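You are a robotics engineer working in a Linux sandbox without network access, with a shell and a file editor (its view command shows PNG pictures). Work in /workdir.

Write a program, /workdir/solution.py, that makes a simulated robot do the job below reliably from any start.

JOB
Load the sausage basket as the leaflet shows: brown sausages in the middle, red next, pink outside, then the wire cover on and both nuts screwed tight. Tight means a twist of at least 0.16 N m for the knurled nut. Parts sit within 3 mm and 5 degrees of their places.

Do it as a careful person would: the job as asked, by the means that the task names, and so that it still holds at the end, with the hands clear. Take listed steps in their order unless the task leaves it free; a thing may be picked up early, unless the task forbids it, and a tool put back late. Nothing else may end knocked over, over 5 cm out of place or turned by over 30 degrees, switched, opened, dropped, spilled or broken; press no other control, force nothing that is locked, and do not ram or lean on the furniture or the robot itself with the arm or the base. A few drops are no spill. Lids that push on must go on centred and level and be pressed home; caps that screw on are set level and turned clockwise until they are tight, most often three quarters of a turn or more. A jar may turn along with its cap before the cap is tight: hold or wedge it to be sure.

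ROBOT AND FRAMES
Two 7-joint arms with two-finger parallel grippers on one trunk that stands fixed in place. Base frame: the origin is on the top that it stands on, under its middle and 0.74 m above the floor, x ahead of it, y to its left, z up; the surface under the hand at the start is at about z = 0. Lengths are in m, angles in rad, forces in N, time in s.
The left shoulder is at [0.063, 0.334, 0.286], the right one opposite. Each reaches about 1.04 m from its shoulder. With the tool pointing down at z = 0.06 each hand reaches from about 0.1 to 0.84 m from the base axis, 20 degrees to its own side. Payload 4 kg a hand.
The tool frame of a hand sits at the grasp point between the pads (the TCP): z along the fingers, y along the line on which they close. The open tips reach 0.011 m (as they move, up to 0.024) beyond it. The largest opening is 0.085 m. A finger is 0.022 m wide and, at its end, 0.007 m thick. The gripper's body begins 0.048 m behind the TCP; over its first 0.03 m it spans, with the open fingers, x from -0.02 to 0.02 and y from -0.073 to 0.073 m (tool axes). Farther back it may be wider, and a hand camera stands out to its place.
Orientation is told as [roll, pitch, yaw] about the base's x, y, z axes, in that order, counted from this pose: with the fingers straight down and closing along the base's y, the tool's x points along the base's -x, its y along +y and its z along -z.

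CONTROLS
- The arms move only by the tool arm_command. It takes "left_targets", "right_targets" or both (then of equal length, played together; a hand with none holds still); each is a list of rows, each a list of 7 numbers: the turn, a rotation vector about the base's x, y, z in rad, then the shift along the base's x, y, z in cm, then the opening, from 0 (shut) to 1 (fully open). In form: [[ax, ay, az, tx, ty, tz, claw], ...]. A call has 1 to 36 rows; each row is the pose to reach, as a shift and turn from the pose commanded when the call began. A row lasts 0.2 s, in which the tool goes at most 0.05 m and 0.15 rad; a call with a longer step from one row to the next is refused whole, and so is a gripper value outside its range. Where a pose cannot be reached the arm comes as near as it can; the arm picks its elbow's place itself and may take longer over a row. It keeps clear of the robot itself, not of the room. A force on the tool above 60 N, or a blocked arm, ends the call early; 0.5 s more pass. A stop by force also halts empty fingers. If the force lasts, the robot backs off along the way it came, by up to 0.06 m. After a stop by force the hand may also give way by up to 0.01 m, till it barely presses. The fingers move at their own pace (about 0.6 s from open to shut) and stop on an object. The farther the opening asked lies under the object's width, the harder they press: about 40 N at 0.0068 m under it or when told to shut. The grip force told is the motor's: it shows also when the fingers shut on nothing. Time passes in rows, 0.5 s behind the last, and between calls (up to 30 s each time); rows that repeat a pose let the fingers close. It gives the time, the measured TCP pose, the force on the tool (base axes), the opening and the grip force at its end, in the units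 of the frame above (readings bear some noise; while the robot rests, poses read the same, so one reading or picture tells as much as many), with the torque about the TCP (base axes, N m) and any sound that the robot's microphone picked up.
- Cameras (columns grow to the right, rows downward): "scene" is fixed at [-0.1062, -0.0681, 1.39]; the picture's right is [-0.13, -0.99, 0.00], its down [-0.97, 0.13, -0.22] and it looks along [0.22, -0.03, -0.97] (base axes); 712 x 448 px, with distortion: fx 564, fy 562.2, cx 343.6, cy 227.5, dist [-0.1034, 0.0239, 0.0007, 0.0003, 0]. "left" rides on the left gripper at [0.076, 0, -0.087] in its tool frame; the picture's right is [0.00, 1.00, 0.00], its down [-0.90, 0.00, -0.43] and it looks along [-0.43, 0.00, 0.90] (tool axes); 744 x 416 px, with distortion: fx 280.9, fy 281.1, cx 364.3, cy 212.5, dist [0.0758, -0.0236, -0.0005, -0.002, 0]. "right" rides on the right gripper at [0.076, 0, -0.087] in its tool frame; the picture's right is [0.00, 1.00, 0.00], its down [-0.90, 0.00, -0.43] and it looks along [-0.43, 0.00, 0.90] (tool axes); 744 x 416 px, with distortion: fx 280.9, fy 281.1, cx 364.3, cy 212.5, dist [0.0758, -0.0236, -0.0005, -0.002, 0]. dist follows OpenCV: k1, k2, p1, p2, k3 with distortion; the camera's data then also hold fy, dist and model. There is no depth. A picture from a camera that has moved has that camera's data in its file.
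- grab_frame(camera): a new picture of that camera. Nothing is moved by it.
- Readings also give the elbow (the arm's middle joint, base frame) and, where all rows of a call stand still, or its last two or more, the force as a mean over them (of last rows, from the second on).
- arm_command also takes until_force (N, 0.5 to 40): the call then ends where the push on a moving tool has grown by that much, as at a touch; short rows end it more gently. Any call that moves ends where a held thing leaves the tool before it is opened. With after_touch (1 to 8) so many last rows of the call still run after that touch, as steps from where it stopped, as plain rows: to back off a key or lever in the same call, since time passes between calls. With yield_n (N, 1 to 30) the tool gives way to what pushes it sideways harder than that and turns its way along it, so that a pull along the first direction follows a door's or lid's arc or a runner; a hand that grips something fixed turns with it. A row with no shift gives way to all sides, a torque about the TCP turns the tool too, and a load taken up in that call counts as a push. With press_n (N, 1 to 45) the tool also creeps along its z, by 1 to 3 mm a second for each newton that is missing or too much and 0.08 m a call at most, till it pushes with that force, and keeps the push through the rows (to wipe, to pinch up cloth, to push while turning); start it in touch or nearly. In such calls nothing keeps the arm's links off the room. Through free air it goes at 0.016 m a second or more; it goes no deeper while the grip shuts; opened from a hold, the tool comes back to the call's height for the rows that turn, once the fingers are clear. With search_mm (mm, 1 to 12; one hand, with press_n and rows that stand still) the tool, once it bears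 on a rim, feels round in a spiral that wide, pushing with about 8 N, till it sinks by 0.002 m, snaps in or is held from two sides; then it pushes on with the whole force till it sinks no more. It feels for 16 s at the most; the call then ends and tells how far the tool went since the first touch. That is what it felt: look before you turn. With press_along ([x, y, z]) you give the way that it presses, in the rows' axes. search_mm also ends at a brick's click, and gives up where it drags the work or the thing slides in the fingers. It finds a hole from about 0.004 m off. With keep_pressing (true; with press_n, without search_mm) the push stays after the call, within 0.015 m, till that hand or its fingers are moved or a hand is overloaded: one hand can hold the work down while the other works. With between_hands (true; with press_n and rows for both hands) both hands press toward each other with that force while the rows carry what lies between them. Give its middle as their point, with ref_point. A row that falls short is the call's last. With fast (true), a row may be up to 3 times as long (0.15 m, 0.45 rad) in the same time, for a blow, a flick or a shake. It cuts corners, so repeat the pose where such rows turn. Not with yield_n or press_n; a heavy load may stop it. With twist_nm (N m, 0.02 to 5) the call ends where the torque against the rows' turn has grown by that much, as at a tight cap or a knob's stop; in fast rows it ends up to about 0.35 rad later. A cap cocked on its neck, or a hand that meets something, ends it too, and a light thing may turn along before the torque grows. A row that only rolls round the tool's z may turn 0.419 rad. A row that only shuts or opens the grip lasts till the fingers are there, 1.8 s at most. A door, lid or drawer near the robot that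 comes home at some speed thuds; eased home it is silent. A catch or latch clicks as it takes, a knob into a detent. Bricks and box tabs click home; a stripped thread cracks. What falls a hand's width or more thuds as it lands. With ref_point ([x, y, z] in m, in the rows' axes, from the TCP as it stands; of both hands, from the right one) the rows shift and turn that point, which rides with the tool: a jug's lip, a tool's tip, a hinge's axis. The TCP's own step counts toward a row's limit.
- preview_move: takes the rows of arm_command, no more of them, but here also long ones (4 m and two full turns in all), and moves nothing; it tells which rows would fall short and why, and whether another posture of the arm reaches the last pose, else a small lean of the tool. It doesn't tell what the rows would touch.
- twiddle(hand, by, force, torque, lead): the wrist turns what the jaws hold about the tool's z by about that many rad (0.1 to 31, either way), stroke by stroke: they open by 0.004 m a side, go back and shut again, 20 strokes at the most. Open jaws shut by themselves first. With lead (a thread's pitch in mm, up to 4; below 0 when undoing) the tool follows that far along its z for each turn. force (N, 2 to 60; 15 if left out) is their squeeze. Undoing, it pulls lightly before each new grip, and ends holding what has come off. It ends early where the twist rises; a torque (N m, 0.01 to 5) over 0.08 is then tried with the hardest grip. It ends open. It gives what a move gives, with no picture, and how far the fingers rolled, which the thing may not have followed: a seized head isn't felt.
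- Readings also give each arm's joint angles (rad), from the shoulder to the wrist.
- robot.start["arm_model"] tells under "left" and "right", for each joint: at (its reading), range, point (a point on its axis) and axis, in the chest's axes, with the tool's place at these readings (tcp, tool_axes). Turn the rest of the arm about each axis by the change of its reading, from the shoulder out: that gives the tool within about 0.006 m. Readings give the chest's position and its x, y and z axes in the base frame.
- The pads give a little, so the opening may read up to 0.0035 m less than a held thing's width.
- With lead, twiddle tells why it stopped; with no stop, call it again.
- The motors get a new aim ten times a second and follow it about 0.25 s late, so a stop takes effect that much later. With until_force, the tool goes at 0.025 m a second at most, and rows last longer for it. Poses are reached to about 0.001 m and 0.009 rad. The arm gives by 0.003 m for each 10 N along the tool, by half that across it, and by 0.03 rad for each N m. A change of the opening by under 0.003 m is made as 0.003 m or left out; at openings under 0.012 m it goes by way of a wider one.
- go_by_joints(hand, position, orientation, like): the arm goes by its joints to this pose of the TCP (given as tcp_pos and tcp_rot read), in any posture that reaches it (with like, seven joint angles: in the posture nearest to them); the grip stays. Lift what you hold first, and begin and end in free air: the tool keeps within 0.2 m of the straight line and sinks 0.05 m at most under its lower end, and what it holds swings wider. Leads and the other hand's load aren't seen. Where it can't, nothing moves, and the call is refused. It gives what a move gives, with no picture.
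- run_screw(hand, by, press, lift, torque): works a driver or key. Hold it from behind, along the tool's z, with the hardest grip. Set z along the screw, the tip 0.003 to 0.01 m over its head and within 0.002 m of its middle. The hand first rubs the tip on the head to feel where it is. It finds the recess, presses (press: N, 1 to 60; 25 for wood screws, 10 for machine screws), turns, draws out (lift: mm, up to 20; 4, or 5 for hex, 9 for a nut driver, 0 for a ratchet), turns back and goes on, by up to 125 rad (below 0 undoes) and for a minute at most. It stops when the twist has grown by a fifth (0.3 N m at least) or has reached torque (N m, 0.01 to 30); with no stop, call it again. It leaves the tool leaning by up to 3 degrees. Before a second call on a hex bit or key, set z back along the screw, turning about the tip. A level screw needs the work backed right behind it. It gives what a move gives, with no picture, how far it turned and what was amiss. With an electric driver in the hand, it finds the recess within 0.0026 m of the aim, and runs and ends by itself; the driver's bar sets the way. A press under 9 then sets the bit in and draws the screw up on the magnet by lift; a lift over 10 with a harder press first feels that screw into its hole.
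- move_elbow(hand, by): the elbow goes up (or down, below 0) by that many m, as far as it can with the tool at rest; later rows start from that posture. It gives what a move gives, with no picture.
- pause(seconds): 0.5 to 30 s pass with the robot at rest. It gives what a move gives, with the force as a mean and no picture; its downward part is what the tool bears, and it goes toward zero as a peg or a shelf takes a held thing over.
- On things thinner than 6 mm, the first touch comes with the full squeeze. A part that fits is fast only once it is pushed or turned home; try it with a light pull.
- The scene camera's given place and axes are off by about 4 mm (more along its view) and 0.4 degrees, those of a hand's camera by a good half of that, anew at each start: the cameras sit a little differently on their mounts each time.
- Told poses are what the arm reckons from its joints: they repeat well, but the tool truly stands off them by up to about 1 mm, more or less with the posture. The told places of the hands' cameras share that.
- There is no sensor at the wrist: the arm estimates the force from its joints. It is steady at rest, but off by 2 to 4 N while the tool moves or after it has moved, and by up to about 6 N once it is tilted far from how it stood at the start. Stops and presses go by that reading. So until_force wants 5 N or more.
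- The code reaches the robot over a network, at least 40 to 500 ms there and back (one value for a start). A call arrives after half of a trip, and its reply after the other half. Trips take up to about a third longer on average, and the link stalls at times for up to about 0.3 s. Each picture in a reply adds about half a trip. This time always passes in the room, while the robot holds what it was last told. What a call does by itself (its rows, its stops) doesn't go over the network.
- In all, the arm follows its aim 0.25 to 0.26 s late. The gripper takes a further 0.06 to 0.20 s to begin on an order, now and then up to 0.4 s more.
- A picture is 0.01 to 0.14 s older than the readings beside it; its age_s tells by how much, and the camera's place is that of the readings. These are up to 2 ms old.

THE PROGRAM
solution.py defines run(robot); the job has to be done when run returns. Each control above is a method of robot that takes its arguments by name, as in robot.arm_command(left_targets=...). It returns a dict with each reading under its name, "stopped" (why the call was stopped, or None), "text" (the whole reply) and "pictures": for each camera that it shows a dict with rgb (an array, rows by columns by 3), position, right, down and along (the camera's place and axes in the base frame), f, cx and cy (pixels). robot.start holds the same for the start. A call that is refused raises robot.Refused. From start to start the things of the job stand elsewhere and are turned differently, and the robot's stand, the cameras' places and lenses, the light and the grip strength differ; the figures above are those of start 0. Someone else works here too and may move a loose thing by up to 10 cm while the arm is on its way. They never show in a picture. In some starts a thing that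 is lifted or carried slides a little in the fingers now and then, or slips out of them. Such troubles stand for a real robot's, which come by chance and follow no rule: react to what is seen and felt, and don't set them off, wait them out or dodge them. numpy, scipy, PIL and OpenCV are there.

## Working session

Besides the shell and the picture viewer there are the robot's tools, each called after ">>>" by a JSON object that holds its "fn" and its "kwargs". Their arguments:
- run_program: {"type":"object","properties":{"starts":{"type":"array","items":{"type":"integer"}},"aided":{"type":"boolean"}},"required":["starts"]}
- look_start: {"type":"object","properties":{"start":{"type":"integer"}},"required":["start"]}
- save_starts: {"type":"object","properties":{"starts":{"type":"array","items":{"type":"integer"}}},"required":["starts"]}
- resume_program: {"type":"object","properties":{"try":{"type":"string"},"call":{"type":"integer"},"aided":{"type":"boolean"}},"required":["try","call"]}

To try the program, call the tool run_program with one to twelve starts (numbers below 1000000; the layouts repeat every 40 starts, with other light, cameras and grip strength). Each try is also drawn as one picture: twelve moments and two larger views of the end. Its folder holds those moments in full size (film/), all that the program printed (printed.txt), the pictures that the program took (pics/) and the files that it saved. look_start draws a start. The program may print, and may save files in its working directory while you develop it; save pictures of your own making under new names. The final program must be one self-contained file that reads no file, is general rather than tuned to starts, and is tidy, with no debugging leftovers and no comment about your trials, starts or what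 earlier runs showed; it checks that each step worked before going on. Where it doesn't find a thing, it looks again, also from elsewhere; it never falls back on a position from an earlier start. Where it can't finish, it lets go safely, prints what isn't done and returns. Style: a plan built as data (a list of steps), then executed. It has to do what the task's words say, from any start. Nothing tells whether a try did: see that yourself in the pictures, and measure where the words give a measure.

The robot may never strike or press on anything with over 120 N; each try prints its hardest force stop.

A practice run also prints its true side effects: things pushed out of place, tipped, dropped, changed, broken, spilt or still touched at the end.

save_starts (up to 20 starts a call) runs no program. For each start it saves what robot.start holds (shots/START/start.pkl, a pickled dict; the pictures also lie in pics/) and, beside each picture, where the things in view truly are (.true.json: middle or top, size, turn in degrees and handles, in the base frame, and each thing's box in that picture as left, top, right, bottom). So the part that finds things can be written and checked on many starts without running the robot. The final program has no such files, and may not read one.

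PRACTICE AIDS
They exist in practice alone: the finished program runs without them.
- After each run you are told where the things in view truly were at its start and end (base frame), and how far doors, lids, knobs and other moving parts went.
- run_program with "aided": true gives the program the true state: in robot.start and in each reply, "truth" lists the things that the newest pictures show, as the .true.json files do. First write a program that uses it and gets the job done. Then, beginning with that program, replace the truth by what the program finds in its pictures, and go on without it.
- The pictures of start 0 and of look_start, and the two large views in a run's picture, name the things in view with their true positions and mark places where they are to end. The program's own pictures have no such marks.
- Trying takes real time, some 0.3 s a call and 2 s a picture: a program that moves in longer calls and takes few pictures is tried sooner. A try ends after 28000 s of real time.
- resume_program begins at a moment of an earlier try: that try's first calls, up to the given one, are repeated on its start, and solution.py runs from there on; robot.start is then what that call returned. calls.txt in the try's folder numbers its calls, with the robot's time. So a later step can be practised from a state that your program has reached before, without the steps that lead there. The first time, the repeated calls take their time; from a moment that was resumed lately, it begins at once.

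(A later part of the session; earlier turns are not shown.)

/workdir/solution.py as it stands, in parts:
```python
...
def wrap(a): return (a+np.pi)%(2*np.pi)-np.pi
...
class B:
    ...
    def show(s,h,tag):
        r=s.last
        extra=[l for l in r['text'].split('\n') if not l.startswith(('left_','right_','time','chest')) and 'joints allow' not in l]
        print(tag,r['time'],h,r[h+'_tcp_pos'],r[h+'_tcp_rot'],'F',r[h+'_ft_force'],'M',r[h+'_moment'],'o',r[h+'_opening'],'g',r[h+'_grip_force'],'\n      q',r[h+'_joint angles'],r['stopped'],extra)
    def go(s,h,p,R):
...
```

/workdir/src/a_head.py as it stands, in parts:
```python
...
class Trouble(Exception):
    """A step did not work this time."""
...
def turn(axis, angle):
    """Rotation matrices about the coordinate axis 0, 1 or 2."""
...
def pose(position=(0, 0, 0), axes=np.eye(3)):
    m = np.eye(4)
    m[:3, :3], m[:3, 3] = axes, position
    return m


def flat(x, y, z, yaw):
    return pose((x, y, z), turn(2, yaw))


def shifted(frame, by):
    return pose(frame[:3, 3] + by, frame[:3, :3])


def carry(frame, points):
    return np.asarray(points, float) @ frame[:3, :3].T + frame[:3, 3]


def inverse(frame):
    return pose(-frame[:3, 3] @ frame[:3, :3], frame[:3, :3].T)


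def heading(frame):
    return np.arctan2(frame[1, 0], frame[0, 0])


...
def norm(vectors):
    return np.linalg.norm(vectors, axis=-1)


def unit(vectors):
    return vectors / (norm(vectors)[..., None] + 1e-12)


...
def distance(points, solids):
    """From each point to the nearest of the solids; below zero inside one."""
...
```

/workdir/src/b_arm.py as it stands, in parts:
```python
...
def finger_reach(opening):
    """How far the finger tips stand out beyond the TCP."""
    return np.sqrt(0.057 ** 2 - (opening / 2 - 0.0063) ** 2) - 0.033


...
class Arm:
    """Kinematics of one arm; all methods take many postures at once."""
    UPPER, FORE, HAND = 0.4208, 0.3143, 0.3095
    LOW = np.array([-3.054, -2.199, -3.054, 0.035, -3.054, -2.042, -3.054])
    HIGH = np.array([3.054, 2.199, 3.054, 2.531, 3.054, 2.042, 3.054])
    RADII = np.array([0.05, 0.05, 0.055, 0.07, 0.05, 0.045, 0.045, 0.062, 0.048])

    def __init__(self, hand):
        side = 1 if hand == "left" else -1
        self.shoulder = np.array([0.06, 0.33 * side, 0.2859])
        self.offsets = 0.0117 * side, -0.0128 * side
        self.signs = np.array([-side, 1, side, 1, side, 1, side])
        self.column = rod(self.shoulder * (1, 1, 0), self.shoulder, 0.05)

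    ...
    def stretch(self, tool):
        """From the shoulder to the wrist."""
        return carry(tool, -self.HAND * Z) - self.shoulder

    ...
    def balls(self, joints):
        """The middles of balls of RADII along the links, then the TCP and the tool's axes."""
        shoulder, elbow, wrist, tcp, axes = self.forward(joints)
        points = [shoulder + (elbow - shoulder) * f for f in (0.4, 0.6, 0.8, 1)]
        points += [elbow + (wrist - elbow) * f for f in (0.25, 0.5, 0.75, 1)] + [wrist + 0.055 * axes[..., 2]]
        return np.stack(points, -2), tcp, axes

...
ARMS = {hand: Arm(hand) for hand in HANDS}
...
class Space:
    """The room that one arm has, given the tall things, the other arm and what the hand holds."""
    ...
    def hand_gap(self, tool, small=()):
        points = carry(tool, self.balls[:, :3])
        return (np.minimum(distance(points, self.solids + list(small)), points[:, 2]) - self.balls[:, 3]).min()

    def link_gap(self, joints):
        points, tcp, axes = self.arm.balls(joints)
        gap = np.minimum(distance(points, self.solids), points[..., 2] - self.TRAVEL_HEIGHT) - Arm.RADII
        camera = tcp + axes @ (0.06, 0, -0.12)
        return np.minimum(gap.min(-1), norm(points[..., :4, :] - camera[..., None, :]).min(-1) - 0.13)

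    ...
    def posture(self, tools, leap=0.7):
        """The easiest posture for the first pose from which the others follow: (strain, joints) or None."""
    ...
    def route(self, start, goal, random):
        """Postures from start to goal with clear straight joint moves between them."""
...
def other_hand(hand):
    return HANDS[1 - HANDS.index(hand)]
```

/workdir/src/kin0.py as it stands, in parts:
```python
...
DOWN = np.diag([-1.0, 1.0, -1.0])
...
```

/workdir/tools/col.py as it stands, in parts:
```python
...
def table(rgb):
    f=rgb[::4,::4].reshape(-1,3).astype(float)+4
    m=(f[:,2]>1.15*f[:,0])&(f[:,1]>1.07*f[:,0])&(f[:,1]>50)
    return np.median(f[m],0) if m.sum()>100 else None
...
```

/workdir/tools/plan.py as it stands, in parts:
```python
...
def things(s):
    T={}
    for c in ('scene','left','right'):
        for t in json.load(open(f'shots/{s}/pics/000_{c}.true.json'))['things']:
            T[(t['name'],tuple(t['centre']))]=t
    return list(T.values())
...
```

```bash
cd /workdir/src && cat > c_things.py <<'E'

# ---------------------------------------------------------------- things, and ways to take them

BASKET_BARS = [bar for side in (1, -1) for bar in (
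    ((-0.137, side * 0.060 - 0.003, 0.004), (0.137, side * 0.060 + 0.003, 0.022)),
    ((side * 0.127 - 0.010, -0.057, 0.004), (side * 0.127 + 0.010, 0.057, 0.0125)),
    ((-0.117, side * 0.033 - 0.005, 0.004), (0.117, side * 0.033 + 0.005, 0.0135)))]


@dataclass(eq=False)
class Thing:
    """Sausages and nuts have their frame in the middle, basket and cover at the underside."""
    kind: str
    frame: np.ndarray

    @property
    def place(self):
        return self.frame[:3, 3]

    def solids(self):
        frame = self.frame
        if self.kind in SAUSAGES:
            return [box(frame, -SAUSAGE_HALF * X, SAUSAGE_HALF * X, SAUSAGE_RADIUS)]
        if self.kind == "nut":
            return [box(frame, (-0.005, -0.005, -0.001), (0.005, 0.005, 0.001), 0.007)]
        if self.kind == "cover":
            return [box(frame, (-0.13, -0.052, 0), (0.13, 0.052, 0.003)),
                    box(frame, (-0.05, -0.009, 0.006), (0.05, 0.009, 0.043))]
        return ([box(frame, *bar) for bar in BASKET_BARS]
                + [box(frame, (-0.117, y - 0.005, 0), (0.117, y + 0.005, 0.027)) for y in (0.033, -0.033)]
                + [box(frame, (x, 0, 0), (x, 0, STUD_SHOULDER - 0.007), 0.007) for x in (STUD_X, -STUD_X)])


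@dataclass
class Grip:
    """How the fingers take one kind of thing."""
    width: float        # the opening that reads when it is held
    squeeze: float      # the opening to ask for
    ready: float        # the opening on the way down
    release: float      # the opening that lets it go
    middle: float       # the height in the thing's frame that the fingers aim at
    depth: float        # how far below that the tips go
    floor: float        # how far below that a corner of the tips may go
    yaws: tuple
    rolls: tuple
    shifts: tuple
    outline: list       # the thing as balls, in its frame

    def tool(self, pitch, shift=0.0):
        """The tool's pose in the thing's frame."""
        axes = turn(1, pitch) @ DOWN
        depth = min(self.depth, self.floor - 0.011 * abs(np.sin(pitch)))
        tip = np.array([shift, 0, self.middle]) + axes[:, 2] * depth / np.cos(pitch)
        return pose(tip - finger_reach(self.width) * axes[:, 2], axes)

    def load(self, in_hand):
        """The held thing as balls in the tool frame."""
        balls = np.array(self.outline, float)
        return [np.column_stack([carry(in_hand, balls[:, :3]), balls[:, 3]])]


GRIPS = dict.fromkeys(SAUSAGES, Grip(
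    0.0216, 0.019, 0.036, 0.029, 0.0, 0.0065, 0.009, (0, np.pi), (0, 0.2, -0.2, 0.4, -0.4), (0, 0.012, -0.012),
    [(x, 0, 0, SAUSAGE_RADIUS) for x in np.linspace(-SAUSAGE_HALF, SAUSAGE_HALF, 5)]))
GRIPS["cover"] = Grip(
    0.018, 0.0, 0.04, 0.034, HANDLE_Z, 0.012, 0.016, (0, np.pi), (0,), (0,),
    [(x, y, 0.003, 0.003) for x in np.linspace(-0.134, 0.134, 7) for y in (-0.05, 0.05)])
GRIPS["nut"] = Grip(
    0.0248, 0.019, 0.04, 0.033, 0.0, 0.004, 0.006, tuple(np.arange(12) * np.pi / 6), (0,), (0,),
    [(0, 0, 0, 0.008)])
PITCHES = (0, 0.15, -0.15, 0.3, -0.3, 0.45, -0.45, 0.6, -0.6)
NEAR, HOVER = 0.028, 0.075


def approach(tool):
    """The poses from which a hand comes to a tool pose: from afar along its fingers, then straight down."""
    near = shifted(tool, NEAR * Z)
    return [shifted(near, -HOVER * tool[:3, 2]), near, tool]


@dataclass
class Reach:
    """A way to bring a hand to a frame: the frame is turned by `variant`, and the tool stands at `tool` in that."""
    cost: float
    target: object
    variant: np.ndarray
    tool: np.ndarray
    joints: np.ndarray

    def tool_at(self, frame):
        return frame @ self.variant @ self.tool


def easiest_reach(space, targets, tool, variants, start, bound=np.inf):
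    """Of (target, frame, small solids) and (cost, variant), the cheapest Reach under the bound, or None."""
    best = None
    for (cost, variant), (target, frame, small) in itertools.product(variants, targets):
        tools = approach(frame @ variant @ tool)
        if cost >= bound or not all(0.25 < norm(space.arm.stretch(t)) < 0.72 for t in tools):
            continue
        gap = min(space.hand_gap(t) for t in tools[:2])
        fit = space.hand_gap(tools[2], small)
        if gap < 0.008 or space.hand_gap(tools[2]) < -0.0005 or fit < -0.007:
            continue
        cost += 30 * max(0.025 - gap, 0) + 400 * max(0.001 - fit, 0)
        found = space.posture(tools) if cost < bound else None
        if found:
            cost += found[0] + 0.03 * norm(found[1] - start)
            if cost < bound:
                best, bound = Reach(cost, target, variant, tool, found[1]), cost
    return best


def variants_of(yaws, rolls=(0,)):
    return [(2 * abs(roll), pose(axes=turn(2, yaw) @ turn(0, roll))) for roll in rolls for yaw in yaws]


def leaflet_solid(frame, half_width=0.21):
    """A leaflet that leans back from the middle of its front foot."""
    return box(frame @ pose(axes=turn(1, np.pi / 6)), (0, -half_width, -0.05), (0.15, half_width, 0.305))


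def tall_things(edge, leaflet):
    """Fence, leaflets and the next job's gear; a leaflet that is not yet seen may stand anywhere at the back."""
    room = np.eye(4)
    return [box(room, (-2, -3, -1), (2, edge - 0.02, 3)), box(room, (0.9, -3, -1), (2, 3, 3)),
            box(room, (0.1, edge + 0.94, -1), (2, 3, 0.25)), leaflet_solid(flat(0.44, edge + 1.18, 0, 0), 0.4),
            leaflet_solid(flat(0.44, edge + 0.4, 0, 0), 0.4) if leaflet is None else leaflet_solid(leaflet)]

E
cd /workdir; cat > tools/truthworld.py <<'E'
import sys,json,pickle; sys.path.insert(0,'/workdir/tools')
from plan import things
from fence import edge as true_edge
KIND={'beef sausage':'brown','chorizo sausage':'red','pork sausage':'pink','knurled nut':'nut','wire cover':'cover','sausage basket':'basket'}
def to_things(G,T):
    import numpy as np
    out=[];leaf=None
    for t in T:
        k=KIND.get(t['name']); c=t['centre']; a=np.radians(t['yaw'])
        if t['name']=='leaflet' :
            leaf=(leaf or [])+[G['flat'](c[0],c[1],0,a+np.pi/2)@G['flat'](-0.095,0,0,0)]
        if not k: continue
        if k in('cover','basket'): f=G['flat'](c[0],c[1],c[2]-t['size'][2]/2,a)
        elif k=='nut': f=G['flat'](*c,0)
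        else: f=G['flat'](*c,a+np.pi/2)
        out.append(G['Thing'](k,f))
    return out,leaf
E
cat > tools/reach.py <<'E'
import sys,time; sys.path.insert(0,'/workdir/tools')
exec(''.join(open(f'/workdir/src/{f}.py').read() for f in('a_head','b_arm','c_things')))
from truthworld import *
np.set_printoptions(precision=3,suppress=True,linewidth=200)
def plan(tall,th,kind,cands,goals):
    g=GRIPS[kind]; best=None; bound=np.inf; anyp=anyq=False
    for pitch,shift in itertools.product(PITCHES,g.shifts):
      for h in HANDS:
        base=1.5*abs(pitch)+30*abs(shift)
        if base>=bound: continue
        tool=g.tool(pitch,shift); o=RESTS[other_hand(h)]
        sp=Space(h,tall,o,g.release)
        tg=[(i,f,[s for t in th if t not in cands for s in t.solids()]) for i,f in enumerate(goals)]
        put=easiest_reach(sp,tg,tool,variants_of(g.yaws,g.rolls[:1]),RESTS[h],bound-base)
        if not put: continue
        anyq=True
        sp=Space(h,tall,o,g.ready)
        tg=[(c,c.frame,[s for t in th if t is not c for s in t.solids()]) for c in cands]
        take=easiest_reach(sp,tg,tool,variants_of(g.yaws,g.rolls),RESTS[h],bound-base-put.cost)
        if take: bound=base+put.cost+take.cost; best=(h,pitch,shift,take,put,bound)
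    return best,anyq
for s in map(int,sys.argv[1:]):
    th,leaf=to_things(globals(),things(s)); e=true_edge(s)
    B=[t for t in th if t.kind=='basket'][0]
    leaf=[l for l in leaf or [] if l[1,3]<e+0.8]
    tall=tall_things(e,leaf[0] if leaf else flat(0.52,B.place[1],0,0)); out=[]; t0=time.time()
    for kind,gs in [(k,[flat(x,0,SLOT_Z,np.pi/2),flat(-x,0,SLOT_Z,np.pi/2)]) for k,x in zip(SAUSAGES,(0.019,0.057,0.095))]+[('cover',[flat(0,0,STUD_SHOULDER,0)]),('nut',[flat(x,0,0.057,0) for x in(STUD_X,-STUD_X)])]:
        goals=[B.frame@g for g in gs]; cands=[t for t in th if t.kind==kind]
        while goals and cands:
            b,q=plan(tall,th,kind,cands,goals)
            if not b: out.append(f'{kind}:FAIL{q}{cands[0].place[:2]}{goals[0][:2,3]}'); break
            h,p,sh,take,put,c=b; out.append(f'{kind}:{h[0]}{p:+.2f}/{c:.1f}'+('s' if sh else ''))
            take.target.frame=goals.pop(put.target); cands.remove(take.target)
    print(s,f'{e:.2f} {time.time()-t0:.0f}s',' '.join(out),flush=True)
E
export OMP_NUM_THREADS=1 OPENBLAS_NUM_THREADS=1; python tools/reach.py $(seq 0 19) > tmp/r1.txt & python tools/reach.py $(seq 20 39) > tmp/r2.txt; wait; cat tmp/r1.txt tmp/r2.txt | sed 's/brown/b/g;s/red/r/g;s/pink/p/g;s/cover/c/g;s/nut/n/g;s/+0.00//g'
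```

```text
0 -0.48 9s b:r-0.15/1.2 b:l+0.30/1.5 r:r-0.15/1.0 r:l+0.30/1.7 p:r/0.9 p:l+0.30/2.4 c:l/0.8 n:r/0.8 n:l+0.30/1.2
1 -0.53 7s b:l-0.15/1.0 b:l+0.30/1.5 r:r-0.15/1.3 r:l+0.45/1.8 p:l/0.8 p:l+0.30/2.0 c:l+0.15/1.0 n:l/0.8 n:r-0.45/1.6
2 -0.38 8s b:r/0.8 b:l+0.30/1.3 r:r/0.8 r:l-0.15/1.5 p:r/0.8 p:l/1.5 c:r/0.8 n:r/0.8 n:l+0.15/1.0
3 -0.43 8s b:r/0.9 b:l+0.15/1.3 r:r-0.15/1.0 r:r-0.15/1.3 p:r/0.8 p:l-0.45/1.5 c:l/0.8 n:r/0.8 n:l-0.15/1.0
4 -0.78 5s b:r-0.60/1.8 b:r-0.45/2.8 r:r-0.30/2.7 r:r-0.60/3.2 p:r-0.45/1.6 p:FAILTrue[ 0.07  -0.662][ 0.219 -0.313] c:r-0.60/2.1 n:r-0.30/1.3 n:FAILTrue[ 0.052 -0.406][ 0.222 -0.281]
5 -0.43 8s b:r/0.9 b:l+0.15/1.1 r:l+0.30/1.3 r:r-0.45/1.6 p:r/0.8 p:l-0.15/1.4 c:l/0.8 n:r/0.8 n:l+0.15/1.0
6 -0.43 9s b:r/0.9 b:l+0.15/1.0 r:r/1.2 r:l+0.15/1.4 p:r/0.8 p:l-0.15/1.0 c:l/0.8 n:r/0.8 n:r-0.30/1.3
7 -0.43 12s b:r-0.15/1.1 b:l+0.15/1.4 r:r/0.9 r:r-0.15/2.2 p:r/0.8 p:l-0.60/2.3 c:l/0.8 n:l/0.9 n:r-0.45/1.5
8 -0.63 4s b:l-0.30/1.4 b:r-0.45/2.9 r:l-0.30/1.2 r:r-0.45/3.3 p:l-0.30/1.2 p:FAILTrue[ 0.165 -0.516][ 0.195 -0.365] c:l+0.45/1.6 n:l-0.15/1.0 n:l+0.60/1.7
9 -0.63 5s b:l-0.30/1.2 b:r-0.30/1.9 r:l-0.30/1.3 r:r-0.30/2.5 p:l+0.60/2.2 p:r-0.60/2.7s c:l+0.45/1.7 n:l-0.15/1.3 n:r-0.60/2.2
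10 -0.43 7s b:l/0.8 b:r-0.30/1.2 r:r/0.9 r:l+0.30/1.3 p:r/0.8 p:l-0.30/1.6 c:l/0.8 n:r/0.8 n:l-0.30/1.2
11 -0.53 6s b:l-0.15/1.0 b:l+0.30/1.5 r:r-0.15/1.3 r:l+0.30/1.7 p:l/0.8 p:l-0.15/1.3 c:l+0.15/1.0 n:l/0.9 n:r-0.45/1.6
12 -0.43 8s b:r/0.9 b:l+0.15/1.0 r:r/0.8 r:r-0.15/1.5 p:r/0.8 p:l/0.9 c:l/0.8 n:r/0.9 n:r-0.30/1.2
13 -0.83 5s b:r-0.60/1.7 b:r-0.30/1.9 r:r-0.15/1.7 r:r-0.45/2.4 p:r-0.15/1.3 p:r-0.60/1.9 c:r-0.30/1.6 n:r-0.15/1.0 n:r-0.60/1.9
14 -0.43 7s b:r/1.0 b:r-0.15/1.1 r:r/0.8 r:l-0.15/1.5 p:r/0.8 p:l-0.15/1.1 c:l/0.8 n:r/0.8 n:r-0.15/1.6
15 -0.73 6s b:r-0.60/1.7 b:r-0.30/2.8 r:l-0.30/1.5 r:r-0.60/1.7 p:l-0.30/1.4 p:r-0.15/2.5 c:l+0.60/1.9 n:l-0.30/1.2 n:r-0.30/1.3
16 -0.43 8s b:r-0.15/1.0 b:l+0.15/1.1 r:r/1.3 r:l+0.30/1.4 p:r/0.8 p:l+0.15/1.4 c:l/0.8 n:r/0.8 n:r+0.15/1.6
17 -0.43 9s b:r-0.15/1.0 b:r-0.30/1.2 r:r-0.15/1.0 r:l+0.30/1.3 p:r/0.8 p:l-0.15/1.8 c:l/0.8 n:r/0.8 n:l-0.15/1.1
18 -0.43 11s b:r-0.15/1.0 b:l/1.3 r:r-0.30/1.4 r:l-0.45/1.6 p:r/0.8 p:l-0.15/1.9 c:l/0.8 n:r/0.8 n:l+0.15/1.2
19 -0.73 4s b:r-0.45/1.5 b:r-0.45/1.5 r:r-0.15/1.9 r:r+0.30/2.3 p:l+0.15/1.1 c:l+0.60/1.8 n:l-0.60/2.2
20 -0.43 10s b:r/0.9 b:l+0.15/1.0 r:r-0.15/1.1 r:l+0.30/1.3 p:l/0.9 p:l/1.4 c:l/0.8 n:r/0.8 n:r-0.30/1.2
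21 -0.43 9s b:l-0.15/1.1 b:r-0.15/1.3 r:l-0.30/1.5 r:r-0.45/1.7 p:l/1.0 p:l-0.45/1.8 c:l/0.8 n:r/0.8 n:l+0.30/1.2
22 -0.38 8s b:r/0.9 b:l+0.30/1.3 r:r/1.0 r:l+0.30/1.4 p:l/0.9 p:l-0.15/1.3 c:l/0.8 n:r/0.8 n:l+0.15/1.0
23 -0.63 6s b:l-0.30/1.2 b:r+0.45/2.4 r:l-0.30/1.4 r:r-0.60/2.1 p:l-0.15/1.1 p:FAILTrue[ 0.028 -0.488][ 0.211 -0.359] c:l+0.45/1.6 n:l-0.15/1.0 n:r-0.60/1.8
24 -0.43 7s b:r-0.15/1.1 b:l+0.15/1.3 r:r/0.9 r:l+0.15/1.0 p:r/0.8 p:l+0.30/1.3 c:l/0.8 n:r/0.8 n:l-0.30/1.3
25 -0.93 5s b:r-0.15/1.2 b:r-0.45/2.0 r:r-0.15/1.0 r:r-0.60/1.8 p:r/0.8 p:r-0.30/1.6 c:r-0.15/1.0 n:r/0.8 n:r-0.45/1.5
26 -0.43 9s b:r/1.0 b:l+0.30/1.4 r:r-0.15/1.1 r:l-0.45/1.5 p:r/0.8 p:l+0.15/1.1 c:l/0.8 n:r/0.8 n:l-0.15/1.0
27 -0.63 5s b:l-0.30/1.2 b:r-0.45/1.7 r:l-0.15/1.3 r:r-0.30/2.5 p:l-0.15/1.0 p:r-0.45/2.5 c:l+0.45/1.6 n:l-0.15/1.0 n:r-0.45/1.5
28 -0.43 9s b:r+0.15/1.1 b:l+0.15/1.1 r:l-0.15/1.5 r:r-0.30/1.9 p:r/0.8 p:l-0.45/1.7 c:l/0.8 n:r-0.15/1.0 n:l-0.15/1.0
29 -0.83 5s b:r-0.45/1.6 b:r-0.60/1.8 r:r-0.15/1.6 r:r+0.45/2.4 p:r-0.15/1.3 p:r-0.60/1.7 c:r-0.30/1.6 n:r-0.15/1.0 n:FAILTrue[ 0.572 -0.693][ 0.239 -0.328]
30 -0.83 6s b:r-0.45/1.4 b:r-0.15/1.8 r:r-0.30/1.6 p:r-0.15/1.1 p:r-0.45/1.6 c:r-0.15/1.5 n:r/0.9 n:r-0.45/1.6
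31 -0.38 7s b:l/0.8 b:r/0.9 r:r/0.8 r:l+0.30/1.3 p:r/0.8 p:l-0.15/1.1 c:l/0.8 n:r/0.8 n:l+0.15/1.0
32 -0.43 9s b:r/0.9 b:r-0.15/1.0 r:r-0.30/1.2 r:l+0.15/1.4 p:r/0.8 p:l/1.8 c:l/0.8 n:r/0.9 n:l-0.15/1.0
33 -0.48 7s b:r-0.15/1.1 b:l+0.30/1.3 r:r/1.0 r:l+0.45/1.6 p:l/0.8 p:l-0.15/1.1 c:l/0.8 n:r/0.8 n:r-0.30/1.4
34 -0.43 7s b:r/1.0 b:l+0.15/1.0 r:r/0.9 r:r-0.15/1.3 p:r/0.8 p:l-0.15/1.8 c:l/0.8 n:l/0.9 n:l-0.15/1.1
35 -0.83 5s b:r-0.30/1.5 b:r-0.45/1.8 r:r-0.15/1.3 r:r-0.60/2.2 p:r-0.15/1.1 p:r-0.45/1.5 c:r-0.15/1.4 n:r/0.9 n:r-0.60/2.1
36 -0.68 4s b:r-0.60/1.9 b:r-0.45/2.8 r:l-0.30/1.5 r:r-0.45/3.1 p:l-0.30/1.2 p:r-0.30/3.2 c:l+0.60/1.9 n:l-0.30/1.2 n:r-0.30/1.6
37 -0.63 5s b:l-0.30/1.2 b:r-0.30/2.8 r:l-0.30/1.2 r:r-0.30/3.3 p:l-0.15/1.4s p:FAILTrue[ 0.153 -0.543][ 0.232 -0.351] c:l+0.45/1.6 n:l+0.15/1.0 n:r-0.60/1.7
38 -0.43 8s b:l+0.15/1.0 b:r-0.15/1.2 r:r/0.8 r:l+0.15/1.1 p:r/0.8 p:l+0.15/1.4 c:l/0.8 n:r/0.8 n:r-0.15/2.4
39 -0.53 10s b:l/1.4 b:l+0.45/1.5 r:r-0.30/1.2 r:l+0.45/1.6 p:l/0.8 p:l+0.30/2.2 c:l+0.15/1.0 n:l/0.8 n:r-0.45/1.4
```

```bash
cd /workdir/src && python - <<'E'
s=open('b_arm.py').read()
s=s.replace("RADII = np.array([0.05, 0.05, 0.055, 0.07, 0.05, 0.045, 0.045, 0.062, 0.048])","RADII = np.array([0.05, 0.055, 0.07, 0.05, 0.045, 0.045, 0.062, 0.048])")
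s=s.replace("for f in (0.4, 0.6, 0.8, 1)]","for f in (0.5, 0.75, 1)]").replace("points[..., :4, :] - camera","points[..., :3, :] - camera")
open('b_arm.py','w').write(s)
s=open('c_things.py').read()
a=s.index('def easiest_reach'); b=s.index('def leaflet_solid')
s=s[:a]+'''def screwed(tool, centre, angle):
    """A tool pose turned clockwise about the upright through a point, going down with the thread."""
    axes = turn(2, -angle)
    return pose(centre - axes @ centre - Z * NUT_LEAD * angle / (2 * np.pi), axes) @ tool


def easiest_reach(space, targets, tool, variants, start, bound=np.inf, sweep=0.0):
    """Of (target, frame, small solids) and (cost, variant), the cheapest Reach under the bound, or None.

    With a sweep, the hand must also be able to turn that far about the target.
    """
    best = None
    for (cost, variant), (target, frame, small) in itertools.product(variants, targets):
        tools = approach(frame @ variant @ tool)
        tools += [screwed(tools[2], frame[:3, 3], a) for a in np.linspace(0, sweep, int(np.ceil(sweep / 0.5)) + 1)[1:]]
        if cost >= bound or not all(0.25 < norm(space.arm.stretch(t)) < 0.72 for t in tools):
            continue
        gap = min(space.hand_gap(t) for t in tools[:2] + tools[3:])
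        fit = min(space.hand_gap(t, small) for t in tools[2:]) if gap > 0.008 else -1
        if fit < -0.007 or space.hand_gap(tools[2]) < -0.0005:
            continue
        cost += 30 * max(0.025 - gap, 0) + 400 * max(0.001 - fit, 0)
        found = space.posture(tools) if cost < bound else None
        if found:
            cost += found[0] + 0.03 * norm(found[1] - start)
            if cost < bound:
                best, bound = Reach(cost, target, variant, tool, found[1], sweep), cost
    return best


def variants_of(yaws, rolls=(0,)):
    return [(2 * abs(roll), pose(axes=turn(2, yaw) @ turn(0, roll)) @ pose(0.025 * max(abs(roll) - 0.17, 0) * Z))
            for roll in rolls for yaw in yaws]


'''+s[b:]
s=s.replace("    joints: np.ndarray\n\n    def tool_at","    joints: np.ndarray\n    sweep: float\n\n    def tool_at")
s=s.replace("(0, 0.2, -0.2, 0.4, -0.4)","(0, 0.15, -0.15, 0.3, -0.3)")
open('c_things.py','w').write(s)
E
cat > f_body.py <<'E'

# ---------------------------------------------------------------- moving

class Body:
    """The robot's controls, in terms of poses."""

    def __init__(self, robot):
        self.robot, self.reply = robot, robot.start
        self.asked = dict.fromkeys(HANDS, FULL_OPENING)
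        self.random = np.random.default_rng(0)

    def joints(self, hand):
        return np.array(self.reply[hand + "_joint angles"])

    def tool(self, hand):
        return pose(self.reply[hand + "_tcp_pos"], Rotation.from_euler("xyz", self.reply[hand + "_tcp_rot"]).as_matrix() @ DOWN)

    def opening(self, hand):
        return self.reply[hand + "_opening"]

    def call(self, control, **arguments):
        """Runs a control and tells why it was stopped, if it was."""
        try:
            self.reply = getattr(self.robot, control)(**arguments)
        except self.robot.Refused as refusal:
            raise Trouble(f"{control} was refused: {refusal}") from None
        return self.reply["stopped"]

    def travel(self, hand, goal, space):
        """Goes to a posture by short joint moves along a clear route."""
        arm, here = ARMS[hand], self.joints(hand)
        for via in space.route(here, goal, self.random):
            for joints in np.linspace(here, via, int(abs(via - here)[:6].max() / 0.9) + 2)[1:]:
                tool = arm.tool(joints)
                stop = self.call("go_by_joints", hand=hand, position=tool[:3, 3].tolist(), like=joints.tolist(),
                                 orientation=Rotation.from_matrix(tool[:3, :3] @ DOWN).as_euler("xyz").tolist())
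                if stop or abs(self.joints(hand) - joints).max() > 0.25:
                    raise Trouble(stop or "the arm came to another posture")
            here = via

    def follow(self, hand, tools, **options):
        """Goes through the poses, one a row, and tells why it was stopped, if it was."""
        here = self.tool(hand)
        rows = [[*Rotation.from_matrix(tool[:3, :3] @ here[:3, :3].T).as_rotvec().tolist(),
                 *(100 * (tool[:3, 3] - here[:3, 3])).tolist(), float(self.asked[hand] / FULL_OPENING)] for tool in tools]
        return self.call("arm_command", **{hand + "_targets": rows}, **options)

    def line(self, hand, tool, step):
        """Poses from here to the tool pose, at most a step apart."""
        here = self.tool(hand)
        spin, shift = Rotation.from_matrix(tool[:3, :3] @ here[:3, :3].T).as_rotvec(), tool[:3, 3] - here[:3, 3]
        count = int(max(norm(shift) / step, norm(spin) / 0.1)) + 1
        return [pose(here[:3, 3] + shift * f, Rotation.from_rotvec(spin * f).as_matrix() @ here[:3, :3])
                for f in np.linspace(0, 1, count + 1)[1:]]

    def move(self, hand, tool, step=0.02, within=0.004):
        """Goes straight through free air, correcting until the pose reads right."""
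        for _ in range(3):
            stop = self.follow(hand, self.line(hand, tool, step) + [tool])
            if stop:
                raise Trouble(stop)
            if norm(self.tool(hand)[:3, 3] - tool[:3, 3]) < within:
                return
        if norm(self.tool(hand)[:3, 3] - tool[:3, 3]) > max(within, 0.0015):
            raise Trouble("the hand did not come to its pose")

    def lower(self, hand, tool, force):
        """Goes slowly to the pose or to a touch; tells how far above the pose the hand is."""
        self.follow(hand, self.line(hand, tool, 0.003), until_force=force)
        return self.tool(hand)[2, 3] - tool[2, 3]

    def fingers(self, hand, opening):
        if opening != self.asked[hand]:
            self.asked[hand] = opening
            self.follow(hand, [self.tool(hand)])

E
cat > dev_truth.py <<'E'

KIND={'beef sausage':'brown','chorizo sausage':'red','pork sausage':'pink','knurled nut':'nut','wire cover':'cover','sausage basket':'basket'}
def to_things(T):
    out=[];leaf=[]
    for t in T:
        k=KIND.get(t['name']); c=t['centre']; a=np.radians(t['yaw'])
        if t['name']=='leaflet': leaf.append(flat(c[0],c[1],0,a+np.pi/2)@flat(-0.095,0,0,0))
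        if not k: continue
        if k in('cover','basket'): f=flat(c[0],c[1],c[2]-t['size'][2]/2,a)
        elif k=='nut': f=flat(*c,0)
        else: f=flat(*c,a+np.pi/2)
        th=Thing(k,f); th.tilt=t['tilt']; out.append(th)
    return out,leaf
E
```

```text
(no output)
```

```bash
cd /workdir/src && cat > dev_table.py <<'E'

import pickle
class View:
    def __init__(self, reply, camera, body):
        self.truth = reply.get("truth", [])
        self.camera = camera
class Table:
    def __init__(self, body):
        self.things, self.leaflet = [], None
        v=[t for t in body.robot.start['truth'] if t['name'].split()[0] in('corn','courgette','onion')]
        self.edge = min(t['centre'][1] for t in v)-0.758 if v else EDGES[round(body.robot.start['right_tcp_pos'][0],2)]
        self.update(View(body.robot.start,'scene',body))
    def of(self, kind):
        return [t for t in self.things if t.kind == kind]
    def update(self, view):
        seen, leaf = to_things(view.truth)
        for l in leaf:
            if l[1,3] < self.edge+0.8: self.leaflet = l
        used=[]
        for s in sorted(seen,key=lambda s:min([norm(t.place-s.place) for t in self.of(s.kind)]+[9])):
            c=[t for t in self.of(s.kind) if t not in used]
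            full=len(self.of(s.kind))>=(1 if s.kind in('basket','cover') else 2)
            t=min(c,key=lambda t:norm(t.place-s.place)) if c else None
            if t is not None and (full or norm(t.place-s.place)<0.04):
                if abs(wrap(heading(s.frame)-heading(t.frame)))>np.pi/2: s.frame=s.frame@flat(0,0,0,np.pi)
                if s.kind=='nut': s.frame[:3,:3]=t.frame[:3,:3]
                t.frame=s.frame; t.tilt=s.tilt; used.append(t)
            else: self.things.append(s); used.append(s)
    def free_spots(self, random):
        P=np.column_stack([random.uniform(0.1,0.5,400),self.edge+random.uniform(0.08,0.65,400),np.full(400,0.01)])
        d=distance(P,[s for t in self.things for s in t.solids()]+TRUNK+tall_things(self.edge,self.leaflet))
        return P[np.argsort(-d)][:60]
EDGES={0.37:-0.48,0.35:-0.43}
E
cat > g_job.py <<'E'

# ---------------------------------------------------------------- the job

SWEEPS = (4.0, 3.0, 2.0, 1.4, 1.0, 0.7)


class Job:
    def __init__(self, robot):
        self.robot, self.body = robot, Body(robot)
        self.table = Table(self.body)
        self.held = None
        self.tight = []

    # ---- looking

    def look(self, camera):
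        view = View(self.robot.grab_frame(camera=camera), camera, self.body)
        if self.held:
            hand, thing, in_hand = self.held
            thing.frame = self.body.tool(hand) @ in_hand
        self.table.update(view)
        if self.held:
            now = inverse(self.body.tool(hand)) @ thing.frame
            now[:3, :3] = in_hand[:3, :3]; now[1,3]=0
            if norm(now[:3,3]-in_hand[:3,3])>0.002: self.held = hand, thing, now
        DEBUG(self,view)

    def survey(self):
        for y, x in itertools.product((0.17, 0.55), (0.12, 0.4)):
            self.view_of(np.array([x, self.table.edge + y, 0]))

    def view_of(self, point, height=0.4):
        options = []
        for hand in HANDS:
            space = self.space(hand, 0.04, RESTS[other_hand(hand)])
            for yaw, lean in itertools.product(np.arange(8) * np.pi / 4, (0, 0.25, 0.5, -0.2)):
                axes = turn(2, yaw) @ turn(1, lean) @ DOWN
                sight = axes @ unit(np.array([-0.2, 0, 1]))
                tool = pose(point + sight * height / sight[2] - axes @ (0.076, 0, -0.087), axes)
                found = space.hand_gap(tool) > 0.04 and space.posture([tool])
                if found:
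                    options.append((found[0] + 2 * (1 + sight[2]) + 0.1 * norm(found[1] - self.body.joints(hand)), hand, found[1]))
        _, hand, joints = min(options, key=lambda o: o[0])
        self.travel(hand, joints)
        self.look(hand)

    # ---- moving

    def space(self, hand, opening, other_joints=None):
        other = self.body.joints(other_hand(hand)) if other_joints is None else other_joints
        load = GRIPS[self.held[1].kind].load(self.held[2]) if self.held and self.held[0] == hand else ()
        return Space(hand, tall_things(self.table.edge, self.table.leaflet), other, opening, load)

    def travel(self, hand, joints):
        """Takes one hand to a posture, after the other has gone to rest."""
        for who, goal in ((other_hand(hand), RESTS[other_hand(hand)]), (hand, joints)):
            if abs(self.body.joints(who) - goal).max() > (0.02 if who == hand else 0.15):
                self.body.travel(who, goal, self.space(who, self.body.opening(who)))

    def small(self, but):
        return [solid for thing in self.table.things if thing is not but for solid in thing.solids()]

    # ---- choosing

    def way_to_take(self, hand, things, tool, bound=np.inf):
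        grip = GRIPS[things[0].kind]
        return easiest_reach(self.space(hand, grip.ready, RESTS[other_hand(hand)]),
                             [(thing, thing.frame, self.small(thing)) for thing in things], tool,
                             variants_of(grip.yaws, grip.rolls), self.body.joints(hand), bound)

    def way_to_put(self, hand, thing, goals, tool, bound=np.inf, sweep=0.0):
        grip = GRIPS[thing.kind]
        space = Space(hand, tall_things(self.table.edge, self.table.leaflet), RESTS[other_hand(hand)], grip.release)
        small = self.small(thing)
        return easiest_reach(space, [(goal, frame, small) for goal, frame in goals], tool,
                             variants_of(grip.yaws, grip.rolls[:3]), self.body.joints(hand), bound, sweep)

    def transfer(self, things, goals, sweep=0.0, bound=np.inf):
        """The easiest (hand, way to take, way to put) for one of the things and one of the (goal, frame)."""
        grip, best = GRIPS[things[0].kind], None
        for shift, pitch, hand in itertools.product(grip.shifts, PITCHES, HANDS):
            cost, tool = 1.5 * abs(pitch) + 30 * abs(shift), grip.tool(pitch, shift)
            put = self.way_to_put(hand, things[0], goals, tool, bound - cost, sweep)
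            take = put and self.way_to_take(hand, things, tool, bound - cost - put.cost)
            if take:
                best, bound = (hand, take, put), cost + put.cost + take.cost
        return best

    # ---- handling

    def take(self, hand, reach):
        thing, body = reach.target, self.body
        grip, planned = GRIPS[thing.kind], approach(reach.tool_at(thing.frame))
        body.fingers(hand, grip.ready)
        self.travel(hand, reach.joints)
        for stage in (0, 1):
            self.look(hand)
            tools = approach(reach.tool_at(thing.frame))
            if thing not in self.table.things or abs(tools[2] - planned[2])[:3, 3].max() > 0.015 or abs(tools[2] - planned[2]).max() > 0.25:
                body.move(hand, planned[0])
                raise Trouble(f"the {thing.kind} is no longer where it was")
            body.move(hand, tools[1], within=0.001 if stage else 0.004)
        short = body.lower(hand, tools[2], 8)
        if short < 0.005:
            body.fingers(hand, grip.squeeze)
        if abs(body.opening(hand) - grip.width) < 0.003:
            in_hand = inverse(body.tool(hand)) @ thing.frame @ reach.variant
            in_hand[1, 3] = 0
            self.held = hand, thing, in_hand
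        LOG('take',hand,thing.kind,short,body.opening(hand),body.reply[hand+'_grip_force'])
        if not self.held:
            body.fingers(hand, grip.ready)
        body.move(hand, tools[1], step=0.01)
        body.move(hand, tools[0])
        if not self.held:
            raise Trouble(f"the fingers did not get the {thing.kind}")

    def aim(self, hand, reach, where):
        """Brings the held thing to just above its goal, looking twice; gives the approach."""
        body = self.body
        planned = approach(reach.tool_at(where()))
        self.travel(hand, reach.joints)
        for stage in (0, 1):
            self.look(hand)
            tools = approach(where() @ reach.variant @ inverse(self.held[2]))
            body.move(hand, tools[1], within=0.0004 if stage else 0.004)
        return tools

    def let_go(self, hand, tools):
        thing, self.held = self.held[1], None
        self.body.fingers(hand, GRIPS[thing.kind].release)
        self.body.move(hand, tools[1], step=0.01)
        self.body.fingers(hand, GRIPS[thing.kind].ready)
        self.body.move(hand, tools[0])
        self.look(hand)

    def seat(self, seat):
        return self.table.of("basket")[0].frame @ seat

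    def sits(self, thing, seat):
        off = inverse(self.seat(seat)) @ thing.frame
        return norm(off[:2, 3]) < 0.003 and abs(off[2, 3]) < 0.007

    def open_seats(self, step):
        return [seat for seat in step.seats if not any(self.sits(thing, seat) for thing in self.table.of(step.kind))]

    def put_on(self, step):
        seats = self.open_seats(step)
        things = [t for t in self.table.of(step.kind) if not any(self.sits(t, seat) for seat in step.seats)]
        if not things:
            self.survey()
            raise Trouble(f"no loose {step.kind} is to be seen")
        sweep = SWEEPS[-1] if step.kind == "nut" else 0.0
        way = self.transfer(things, [(seat, self.seat(seat)) for seat in seats], sweep)
        if not way:
            return self.relay(things, seats, sweep)
        hand, take, put = way
        LOG('plan',hand,take.cost,put.cost,take.joints,put.joints)
        self.take(hand, take)
        put = self.way_to_put(hand, take.target, [(put.target, self.seat(put.target))], take.tool, sweep=sweep)
        tools = self.aim(hand, put, lambda: self.seat(put.target))
        if step.kind == "nut":
            STOP(self,'nut')
        short = self.body.lower(hand, shifted(tools[2], -0.002 * Z), 5)
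        LOG('put',short,self.body.reply[hand+'_ft_force'],self.body.reply['stopped'])
        self.let_go(hand, tools)

    def relay(self, things, seats, sweep):
        raise Trouble("relay")


@dataclass
class Step:
    name: str
    action: object
    kind: str
    seats: list


def slots(x):
    return [flat(side * x, 0, SLOT_Z, np.pi / 2) for side in (1, -1)]


STUDS = [flat(side * STUD_X, 0, 0.057, 0) for side in (1, -1)]
PLAN = [
    Step("brown sausages in the middle", Job.put_on, "brown", slots(0.019)),
    Step("red sausages next to them", Job.put_on, "red", slots(0.057)),
    Step("pink sausages outside", Job.put_on, "pink", slots(0.095)),
    Step("wire cover on the studs", Job.put_on, "cover", [flat(0, 0, STUD_SHOULDER, 0)]),
    Step("nuts on the studs", Job.put_on, "nut", STUDS),
]


def run(robot):
    job = Job(robot)
    job.survey()
    for step in PLAN:
        for attempt in range(5):
            if not job.open_seats(step):
                break
            try:
                step.action(job, step)
            except Trouble as trouble:
                LOG('TROUBLE',step.name, trouble)
                if job.held or 'relay' in str(trouble): return
            except SystemExit:
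                return
E
cat > dev_log.py <<'E'

np.set_printoptions(precision=4,suppress=True,linewidth=220)
_J=[None,0]
def LOG(*a):
    print(*[round(float(x),4) if isinstance(x,(float,np.floating)) else x for x in a])
def DEBUG(job,view):
    b=job.body; _J[1]+=1
    rec=dict(camera=view.camera,truth=view.truth,reply={k:v for k,v in b.reply.items() if k not in('pictures','truth')},held=job.held and (job.held[0],job.held[1].kind,job.held[2]),edge=job.table.edge)
    pickle.dump(rec,open(f'look{_J[1]:03d}.pkl','wb'))
def STOP(job,what):
    pickle.dump(0,open('stop.pkl','wb')); raise SystemExit
E
cd /workdir; cat > build.sh <<'E'
#!/bin/bash
cd /workdir/src; for f in "$@"; do cat $f.py; done > ../solution.py
E
chmod +x build.sh; ./build.sh a_head b_arm c_things f_body dev_truth dev_table dev_log g_job; python -c "import solution"
```

```text
(no output)
```

>>> {"fn": "run_program", "kwargs": {"starts": [0,13], "aided": true}}

```text
start 0: the program ran to its end; ended at 359 s after 203 calls; force stops 0; side effects: sb nut0 is still touched; picture: runs/011_start0/film.png
truly, at the start (base frame, m): sausage basket middle [0.245, -0.111, 0.026], turned -94.0 degrees; pork sausage middle [0.338, 0.205, 0.016], turned 81.0 degrees; chorizo sausage middle [0.125, 0.166, 0.019], turned 85.0 degrees; beef sausage middle [0.229, 0.14, 0.02], turned 11.0 degrees; beef sausage middle [0.305, -0.39, 0.02], turned 1.0 degrees; chorizo sausage middle [0.245, -0.386, 0.02], turned -4.0 degrees; pork sausage middle [0.169, -0.361, 0.02], turned 177.0 degrees; wire cover middle [0.416, -0.137, 0.022], turned -82.0 degrees; knurled nut middle [0.391, 0.118, 0.008], turned 122.0 degrees; knurled nut middle [0.418, -0.34, 0.008], turned -72.0 degrees; leaflet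 middle [0.607, -0.143, 0.133], turned -93.0 degrees; meat board middle [0.245, -0.386, 0.004], turned -94.0 degrees
truly, at the end (base frame, m): sausage basket middle [0.245, -0.111, 0.026], turned -94.0 degrees; pork sausage middle [0.251, -0.016, 0.026], turned 86.0 degrees; chorizo sausage middle [0.249, -0.055, 0.026], turned 86.0 degrees; beef sausage middle [0.247, -0.091, 0.026], turned 86.0 degrees; beef sausage middle [0.242, -0.13, 0.026], turned -94.0 degrees; chorizo sausage middle [0.24, -0.167, 0.026], turned -93.0 degrees; pork sausage middle [0.238, -0.205, 0.026], turned 86.0 degrees; wire cover middle [0.245, -0.111, 0.061], turned -94.0 degrees; knurled nut middle [0.253, 0.015, 0.085], turned 88.0 degrees; knurled nut middle [0.418, -0.34, 0.008], turned -72.0 degrees; meat board middle [0.229, 0.14, 0.004], turned -79.0 degrees; onion slice middle [0.254, 0.278, 0.02], turned -10.0 degrees; corn wheel middle [0.33, 0.278, 0.023], turned 110.0 degrees; courgette slice middle [0.406, 0.278, 0.022], turned -130.0 degrees; courgette slice middle [0.254, 0.353, 0.022], turned -50.0 degrees; onion slice middle [0.33, 0.353, 0.02], turned 70.0 degrees
plan right 0.0597 0.4782 [ 1.2256  0.6127  0.0035  1.5691 -0.0025  0.9598  0.5414] [ 0.8518  0.3509 -0.1875  2.0513  0.1702  0.8867 -1.2193]
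take right brown -0.0013 0.0216 12.2
put 0.0024 [-2.7, -3.3, 1.9] stopped in row 11 (right hand): the force on the tool changed by as much as was asked; the commanded pose now lies on the row's line, as far along as the tool got
plan left 0.3711 0.0857 [ 1.1068  1.0466  0.0052  0.7437 -0.2896  1.1541  0.5176] [ 1.4027  0.5498 -0.0333  1.7385  0.4248  0.8354 -1.6453]
take left brown 0.0001 0.0224 11.1
put 0.0023 [0.4, 0.0, 4.5] None
plan right 0.0718 0.0578 [ 1.3218  0.6338  0.0035  1.5496 -0.1797  0.9905 -1.305 ] [ 0.7542  0.3719 -0.0935  2.0087 -0.1119  0.8577 -0.8354]
take right red -0.0002 0.0231 18.9
put 0.0085 [-1.3, -1.9, 0.8] stopped in row 9 (right hand): the force on the tool changed by as much as was asked; the commanded pose now lies on the row's line, as far along as the tool got
plan left 0.155 0.0665 [ 1.4301  0.7909  0.4284  1.5376 -1.1727  0.5894 -1.773 ] [ 0.8984  1.0391  0.0045  0.8926 -0.4328  1.638  -0.7596]
take left red 0.0 0.0228 18.7
put 0.0017 [-0.6, -1.2, 2.6] stopped in row 10 (left hand): the force on the tool changed by as much as was asked; the commanded pose now lies on the row's line, as far along as the tool got
plan right 0.0695 0.1403 [ 1.0916  0.8386  0.0039  1.1286 -0.0031  1.1744 -1.2449] [ 1.3475  0.3709  0.4271  2.0188 -0.2121  0.7939 -0.8663]
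take right pink -0.0006 0.0216 10.9
put 0.0052 [0.1, -2.9, 0.5] stopped in row 10 (right hand): the force on the tool changed by as much as was asked; the commanded pose now lies on the row's line, as far along as the tool got
plan left 1.1877 0.0688 [ 1.1515  0.7973  0.0036  1.3893 -0.6738  0.7771 -2.289 ] [ 0.9833  1.0177  0.0047  0.8416 -0.3547  1.5706 -0.8584]
take left pink -0.0002 0.0219 13.9
put 0.0021 [0.4, 0.2, 6.1] None
plan left 0.0465 0.2526 [ 0.9195  0.7868  0.0038  1.1863 -0.0029  1.1685  0.5155] [ 1.1736  0.5077  0.0035  1.5776 -0.002   1.0563  0.471 ]
take left cover -0.0003 0.018 39.7
put 0.0021 [0.1, -1.2, -1.2] stopped in row 11 (left hand): the force on the tool changed by as much as was asked; the commanded pose now lies on the row's line, as far along as the tool got
plan left 0.0799 0.0219 [ 0.8697  0.4477  0.411   1.9597 -0.2478  0.7827  0.2058] [ 1.1181  0.3011  0.1303  1.9546 -0.0496  0.8889  0.6783]
take left nut -0.0009 0.0248 23.4

start 13: the program ran to its end; ended at 315 s after 196 calls; force stops 0; side effects: sb nut0 is still touched; picture: runs/011_start13/film.png
truly, at the start (base frame, m): sausage basket middle [0.223, -0.462, 0.026], turned -82.0 degrees; pork sausage middle [0.412, -0.218, 0.012], turned -168.0 degrees; chorizo sausage middle [0.204, -0.169, 0.02], turned 38.0 degrees; beef sausage middle [0.28, -0.215, 0.02], turned 0.0 degrees; beef sausage middle [0.268, -0.735, 0.02], turned -5.0 degrees; chorizo sausage middle [0.208, -0.725, 0.02], turned -10.0 degrees; pork sausage middle [0.131, -0.683, 0.02], turned 145.0 degrees; wire cover middle [0.397, -0.535, 0.022], turned -90.0 degrees; knurled nut middle [0.457, -0.216, 0.008], turned 69.0 degrees; knurled nut middle [0.424, -0.737, 0.008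], turned 34.0 degrees; meat board middle [0.208, -0.725, 0.004], turned -100.0 degrees; courgette slice middle [0.406, -0.072, 0.022], turned -130.0 degrees; corn wheel middle [0.406, 0.003, 0.023], turned -170.0 degrees; corn wheel middle [0.33, -0.072, 0.023], turned 110.0 degrees; onion slice middle [0.33, 0.003, 0.02], turned 70.0 degrees; onion slice middle [0.406, 0.078, 0.02], turned 150.0 degrees
truly, at the end (base frame, m): sausage basket middle [0.223, -0.462, 0.026], turned -82.0 degrees; pork sausage middle [0.236, -0.555, 0.026], turned 98.0 degrees; chorizo sausage middle [0.215, -0.405, 0.026], turned -82.0 degrees; beef sausage middle [0.226, -0.48, 0.026], turned -82.0 degrees; beef sausage middle [0.22, -0.444, 0.026], turned -82.0 degrees; chorizo sausage middle [0.233, -0.519, 0.026], turned -82.0 degrees; pork sausage middle [0.209, -0.369, 0.026], turned 98.0 degrees; wire cover middle [0.223, -0.462, 0.061], turned -82.0 degrees; knurled nut middle [0.24, -0.588, 0.085], turned 18.0 degrees; knurled nut middle [0.424, -0.737, 0.008], turned 34.0 degrees; meat board middle [0.208, -0.725, 0.004], turned -100.0 degrees; leaflet middle [0.615, -0.473, 0.133], turned -89.0 degrees; meat board middle [0.28, -0.215, 0.004], turned -90.0 degrees
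e force on the tool changed by as much as was asked; the commanded pose now lies on the row's line, as far along as the tool got
plan right 0.1904 0.5841 [-1.3947  0.4774 -0.6364  2.045   0.8633  0.6724  1.6417] [-0.6095  0.2844 -0.3285  2.24    0.2656  0.9268  0.2288]
take right brown -0.0007 0.0219 8.4
put 0.002 [1.2, 0.2, 1.1] stopped in row 10 (right hand): the force on the tool changed by as much as was asked; the commanded pose now lies on the row's line, as far along as the tool got
plan right 0.1897 0.554 [-1.6051  0.4705 -0.6406  1.9939  0.5786  0.7271  1.9992] [-1.2635  0.3133 -0.7293  2.2165  0.4064  0.8505  0.3917]
take right red 0.0003 0.0228 11.9
put 0.0016 [0.6, 2.1, 1.6] stopped in row 10 (right hand): the force on the tool changed by as much as was asked; the commanded pose now lies on the row's line, as far along as the tool got
plan right 0.6323 0.4449 [ 1.2264  0.3624 -0.2777  2.2572  0.4894  0.9474  0.3585] [-0.3042  0.3892 -0.1879  2.1583  0.2083  1.0501  0.1087]
take right red 0.0006 0.0231 12.4
put 0.0019 [0.5, 0.5, 1.9] stopped in row 11 (right hand): the force on the tool changed by as much as was asked; the commanded pose now lies on the row's line, as far along as the tool got
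plan right 0.0368 0.1383 [ 0.5591  0.4755 -0.0646  1.9464  0.3978  0.8837  0.8826] [-0.7693  0.3909 -0.1911  2.0462  0.3292  0.967   0.5008]
take right pink -0.0007 0.0224 10.5
put 0.0018 [1.0, 0.7, 2.9] stopped in row 11 (right hand): the force on the tool changed by as much as was asked; the commanded pose now lies on the row's line, as far along as the tool got
plan right 0.5763 0.4955 [-1.0835  0.3089 -0.2391  2.3486  0.992   0.6191  0.9559] [-0.1917  0.3744 -0.1862  2.1854  0.1502  1.0407  0.0365]
take right pink -0.0006 0.0219 8.4
put 0.0021 [1.9, 0.7, 0.6] stopped in row 11 (right hand): the force on the tool changed by as much as was asked; the commanded pose now lies on the row's line, as far along as the tool got
plan right 0.0345 0.4536 [-0.7626  0.5612  0.0035  1.7011 -0.2431  1.1027 -0.6705] [-1.0196  0.1938 -0.083   2.1457 -0.1423  1.0725 -0.4101]
take right cover 0.0003 0.018 30.9
put 0.0025 [1.9, 0.9, -1.9] stopped in row 10 (right hand): the force on the tool changed by as much as was asked; the commanded pose now lies on the row's line, as far along as the tool got
plan right 0.0414 0.0184 [ 0.2443  0.5803  0.0035  1.6893 -0.0442  1.0181 -0.2152] [-1.0261  0.3255 -0.0924  1.9383  0.0394  1.0294  0.0059]
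take right nut -0.0004 0.0248 18.3
```

```bash
cd /workdir; tail -8 runs/011_start0/calls.txt | cut -c1-200; head -30 runs/011_start0/calls.txt | cut -c1-150; ls runs/011_start0 | head -8; ls runs/011_start0/pics | wc -l; du -sh runs/011_start0; df -h . | tail -1
```

```text
196 351.1 s arm_command
197 353.1 s go_by_joints
198 353.4 s grab_frame
199 355.3 s arm_command
200 355.6 s grab_frame
201 357.0 s arm_command
202 358.2 s arm_command
203 359.3 s arm_command
1 8.7 s go_by_joints
2 12.6 s go_by_joints
3 12.8 s grab_frame
4 16.7 s go_by_joints
5 16.9 s grab_frame
6 19.6 s go_by_joints
7 21.9 s go_by_joints
8 22.2 s grab_frame
9 25.6 s go_by_joints
10 25.9 s grab_frame
11 28.3 s arm_command
12 30.9 s go_by_joints
13 33.4 s go_by_joints
14 36.0 s go_by_joints
15 38.5 s go_by_joints
16 38.8 s grab_frame
17 40.8 s arm_command
18 41.0 s grab_frame
19 42.4 s arm_command
20 45.1 s arm_command
21 46.7 s arm_command
22 48.3 s arm_command
23 50.1 s arm_command
24 55.1 s go_by_joints
25 55.4 s grab_frame
26 57.4 s arm_command
27 57.7 s grab_frame
28 59.0 s arm_command
29 60.2 s arm_command
30 61.4 s arm_command
calls.txt
film
film.png
look001.pkl
look002.pkl
look003.pkl
look004.pkl
look005.pkl
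92
25M	runs/011_start0
/dev/vda        252G  1.8G   80G   3% /
```

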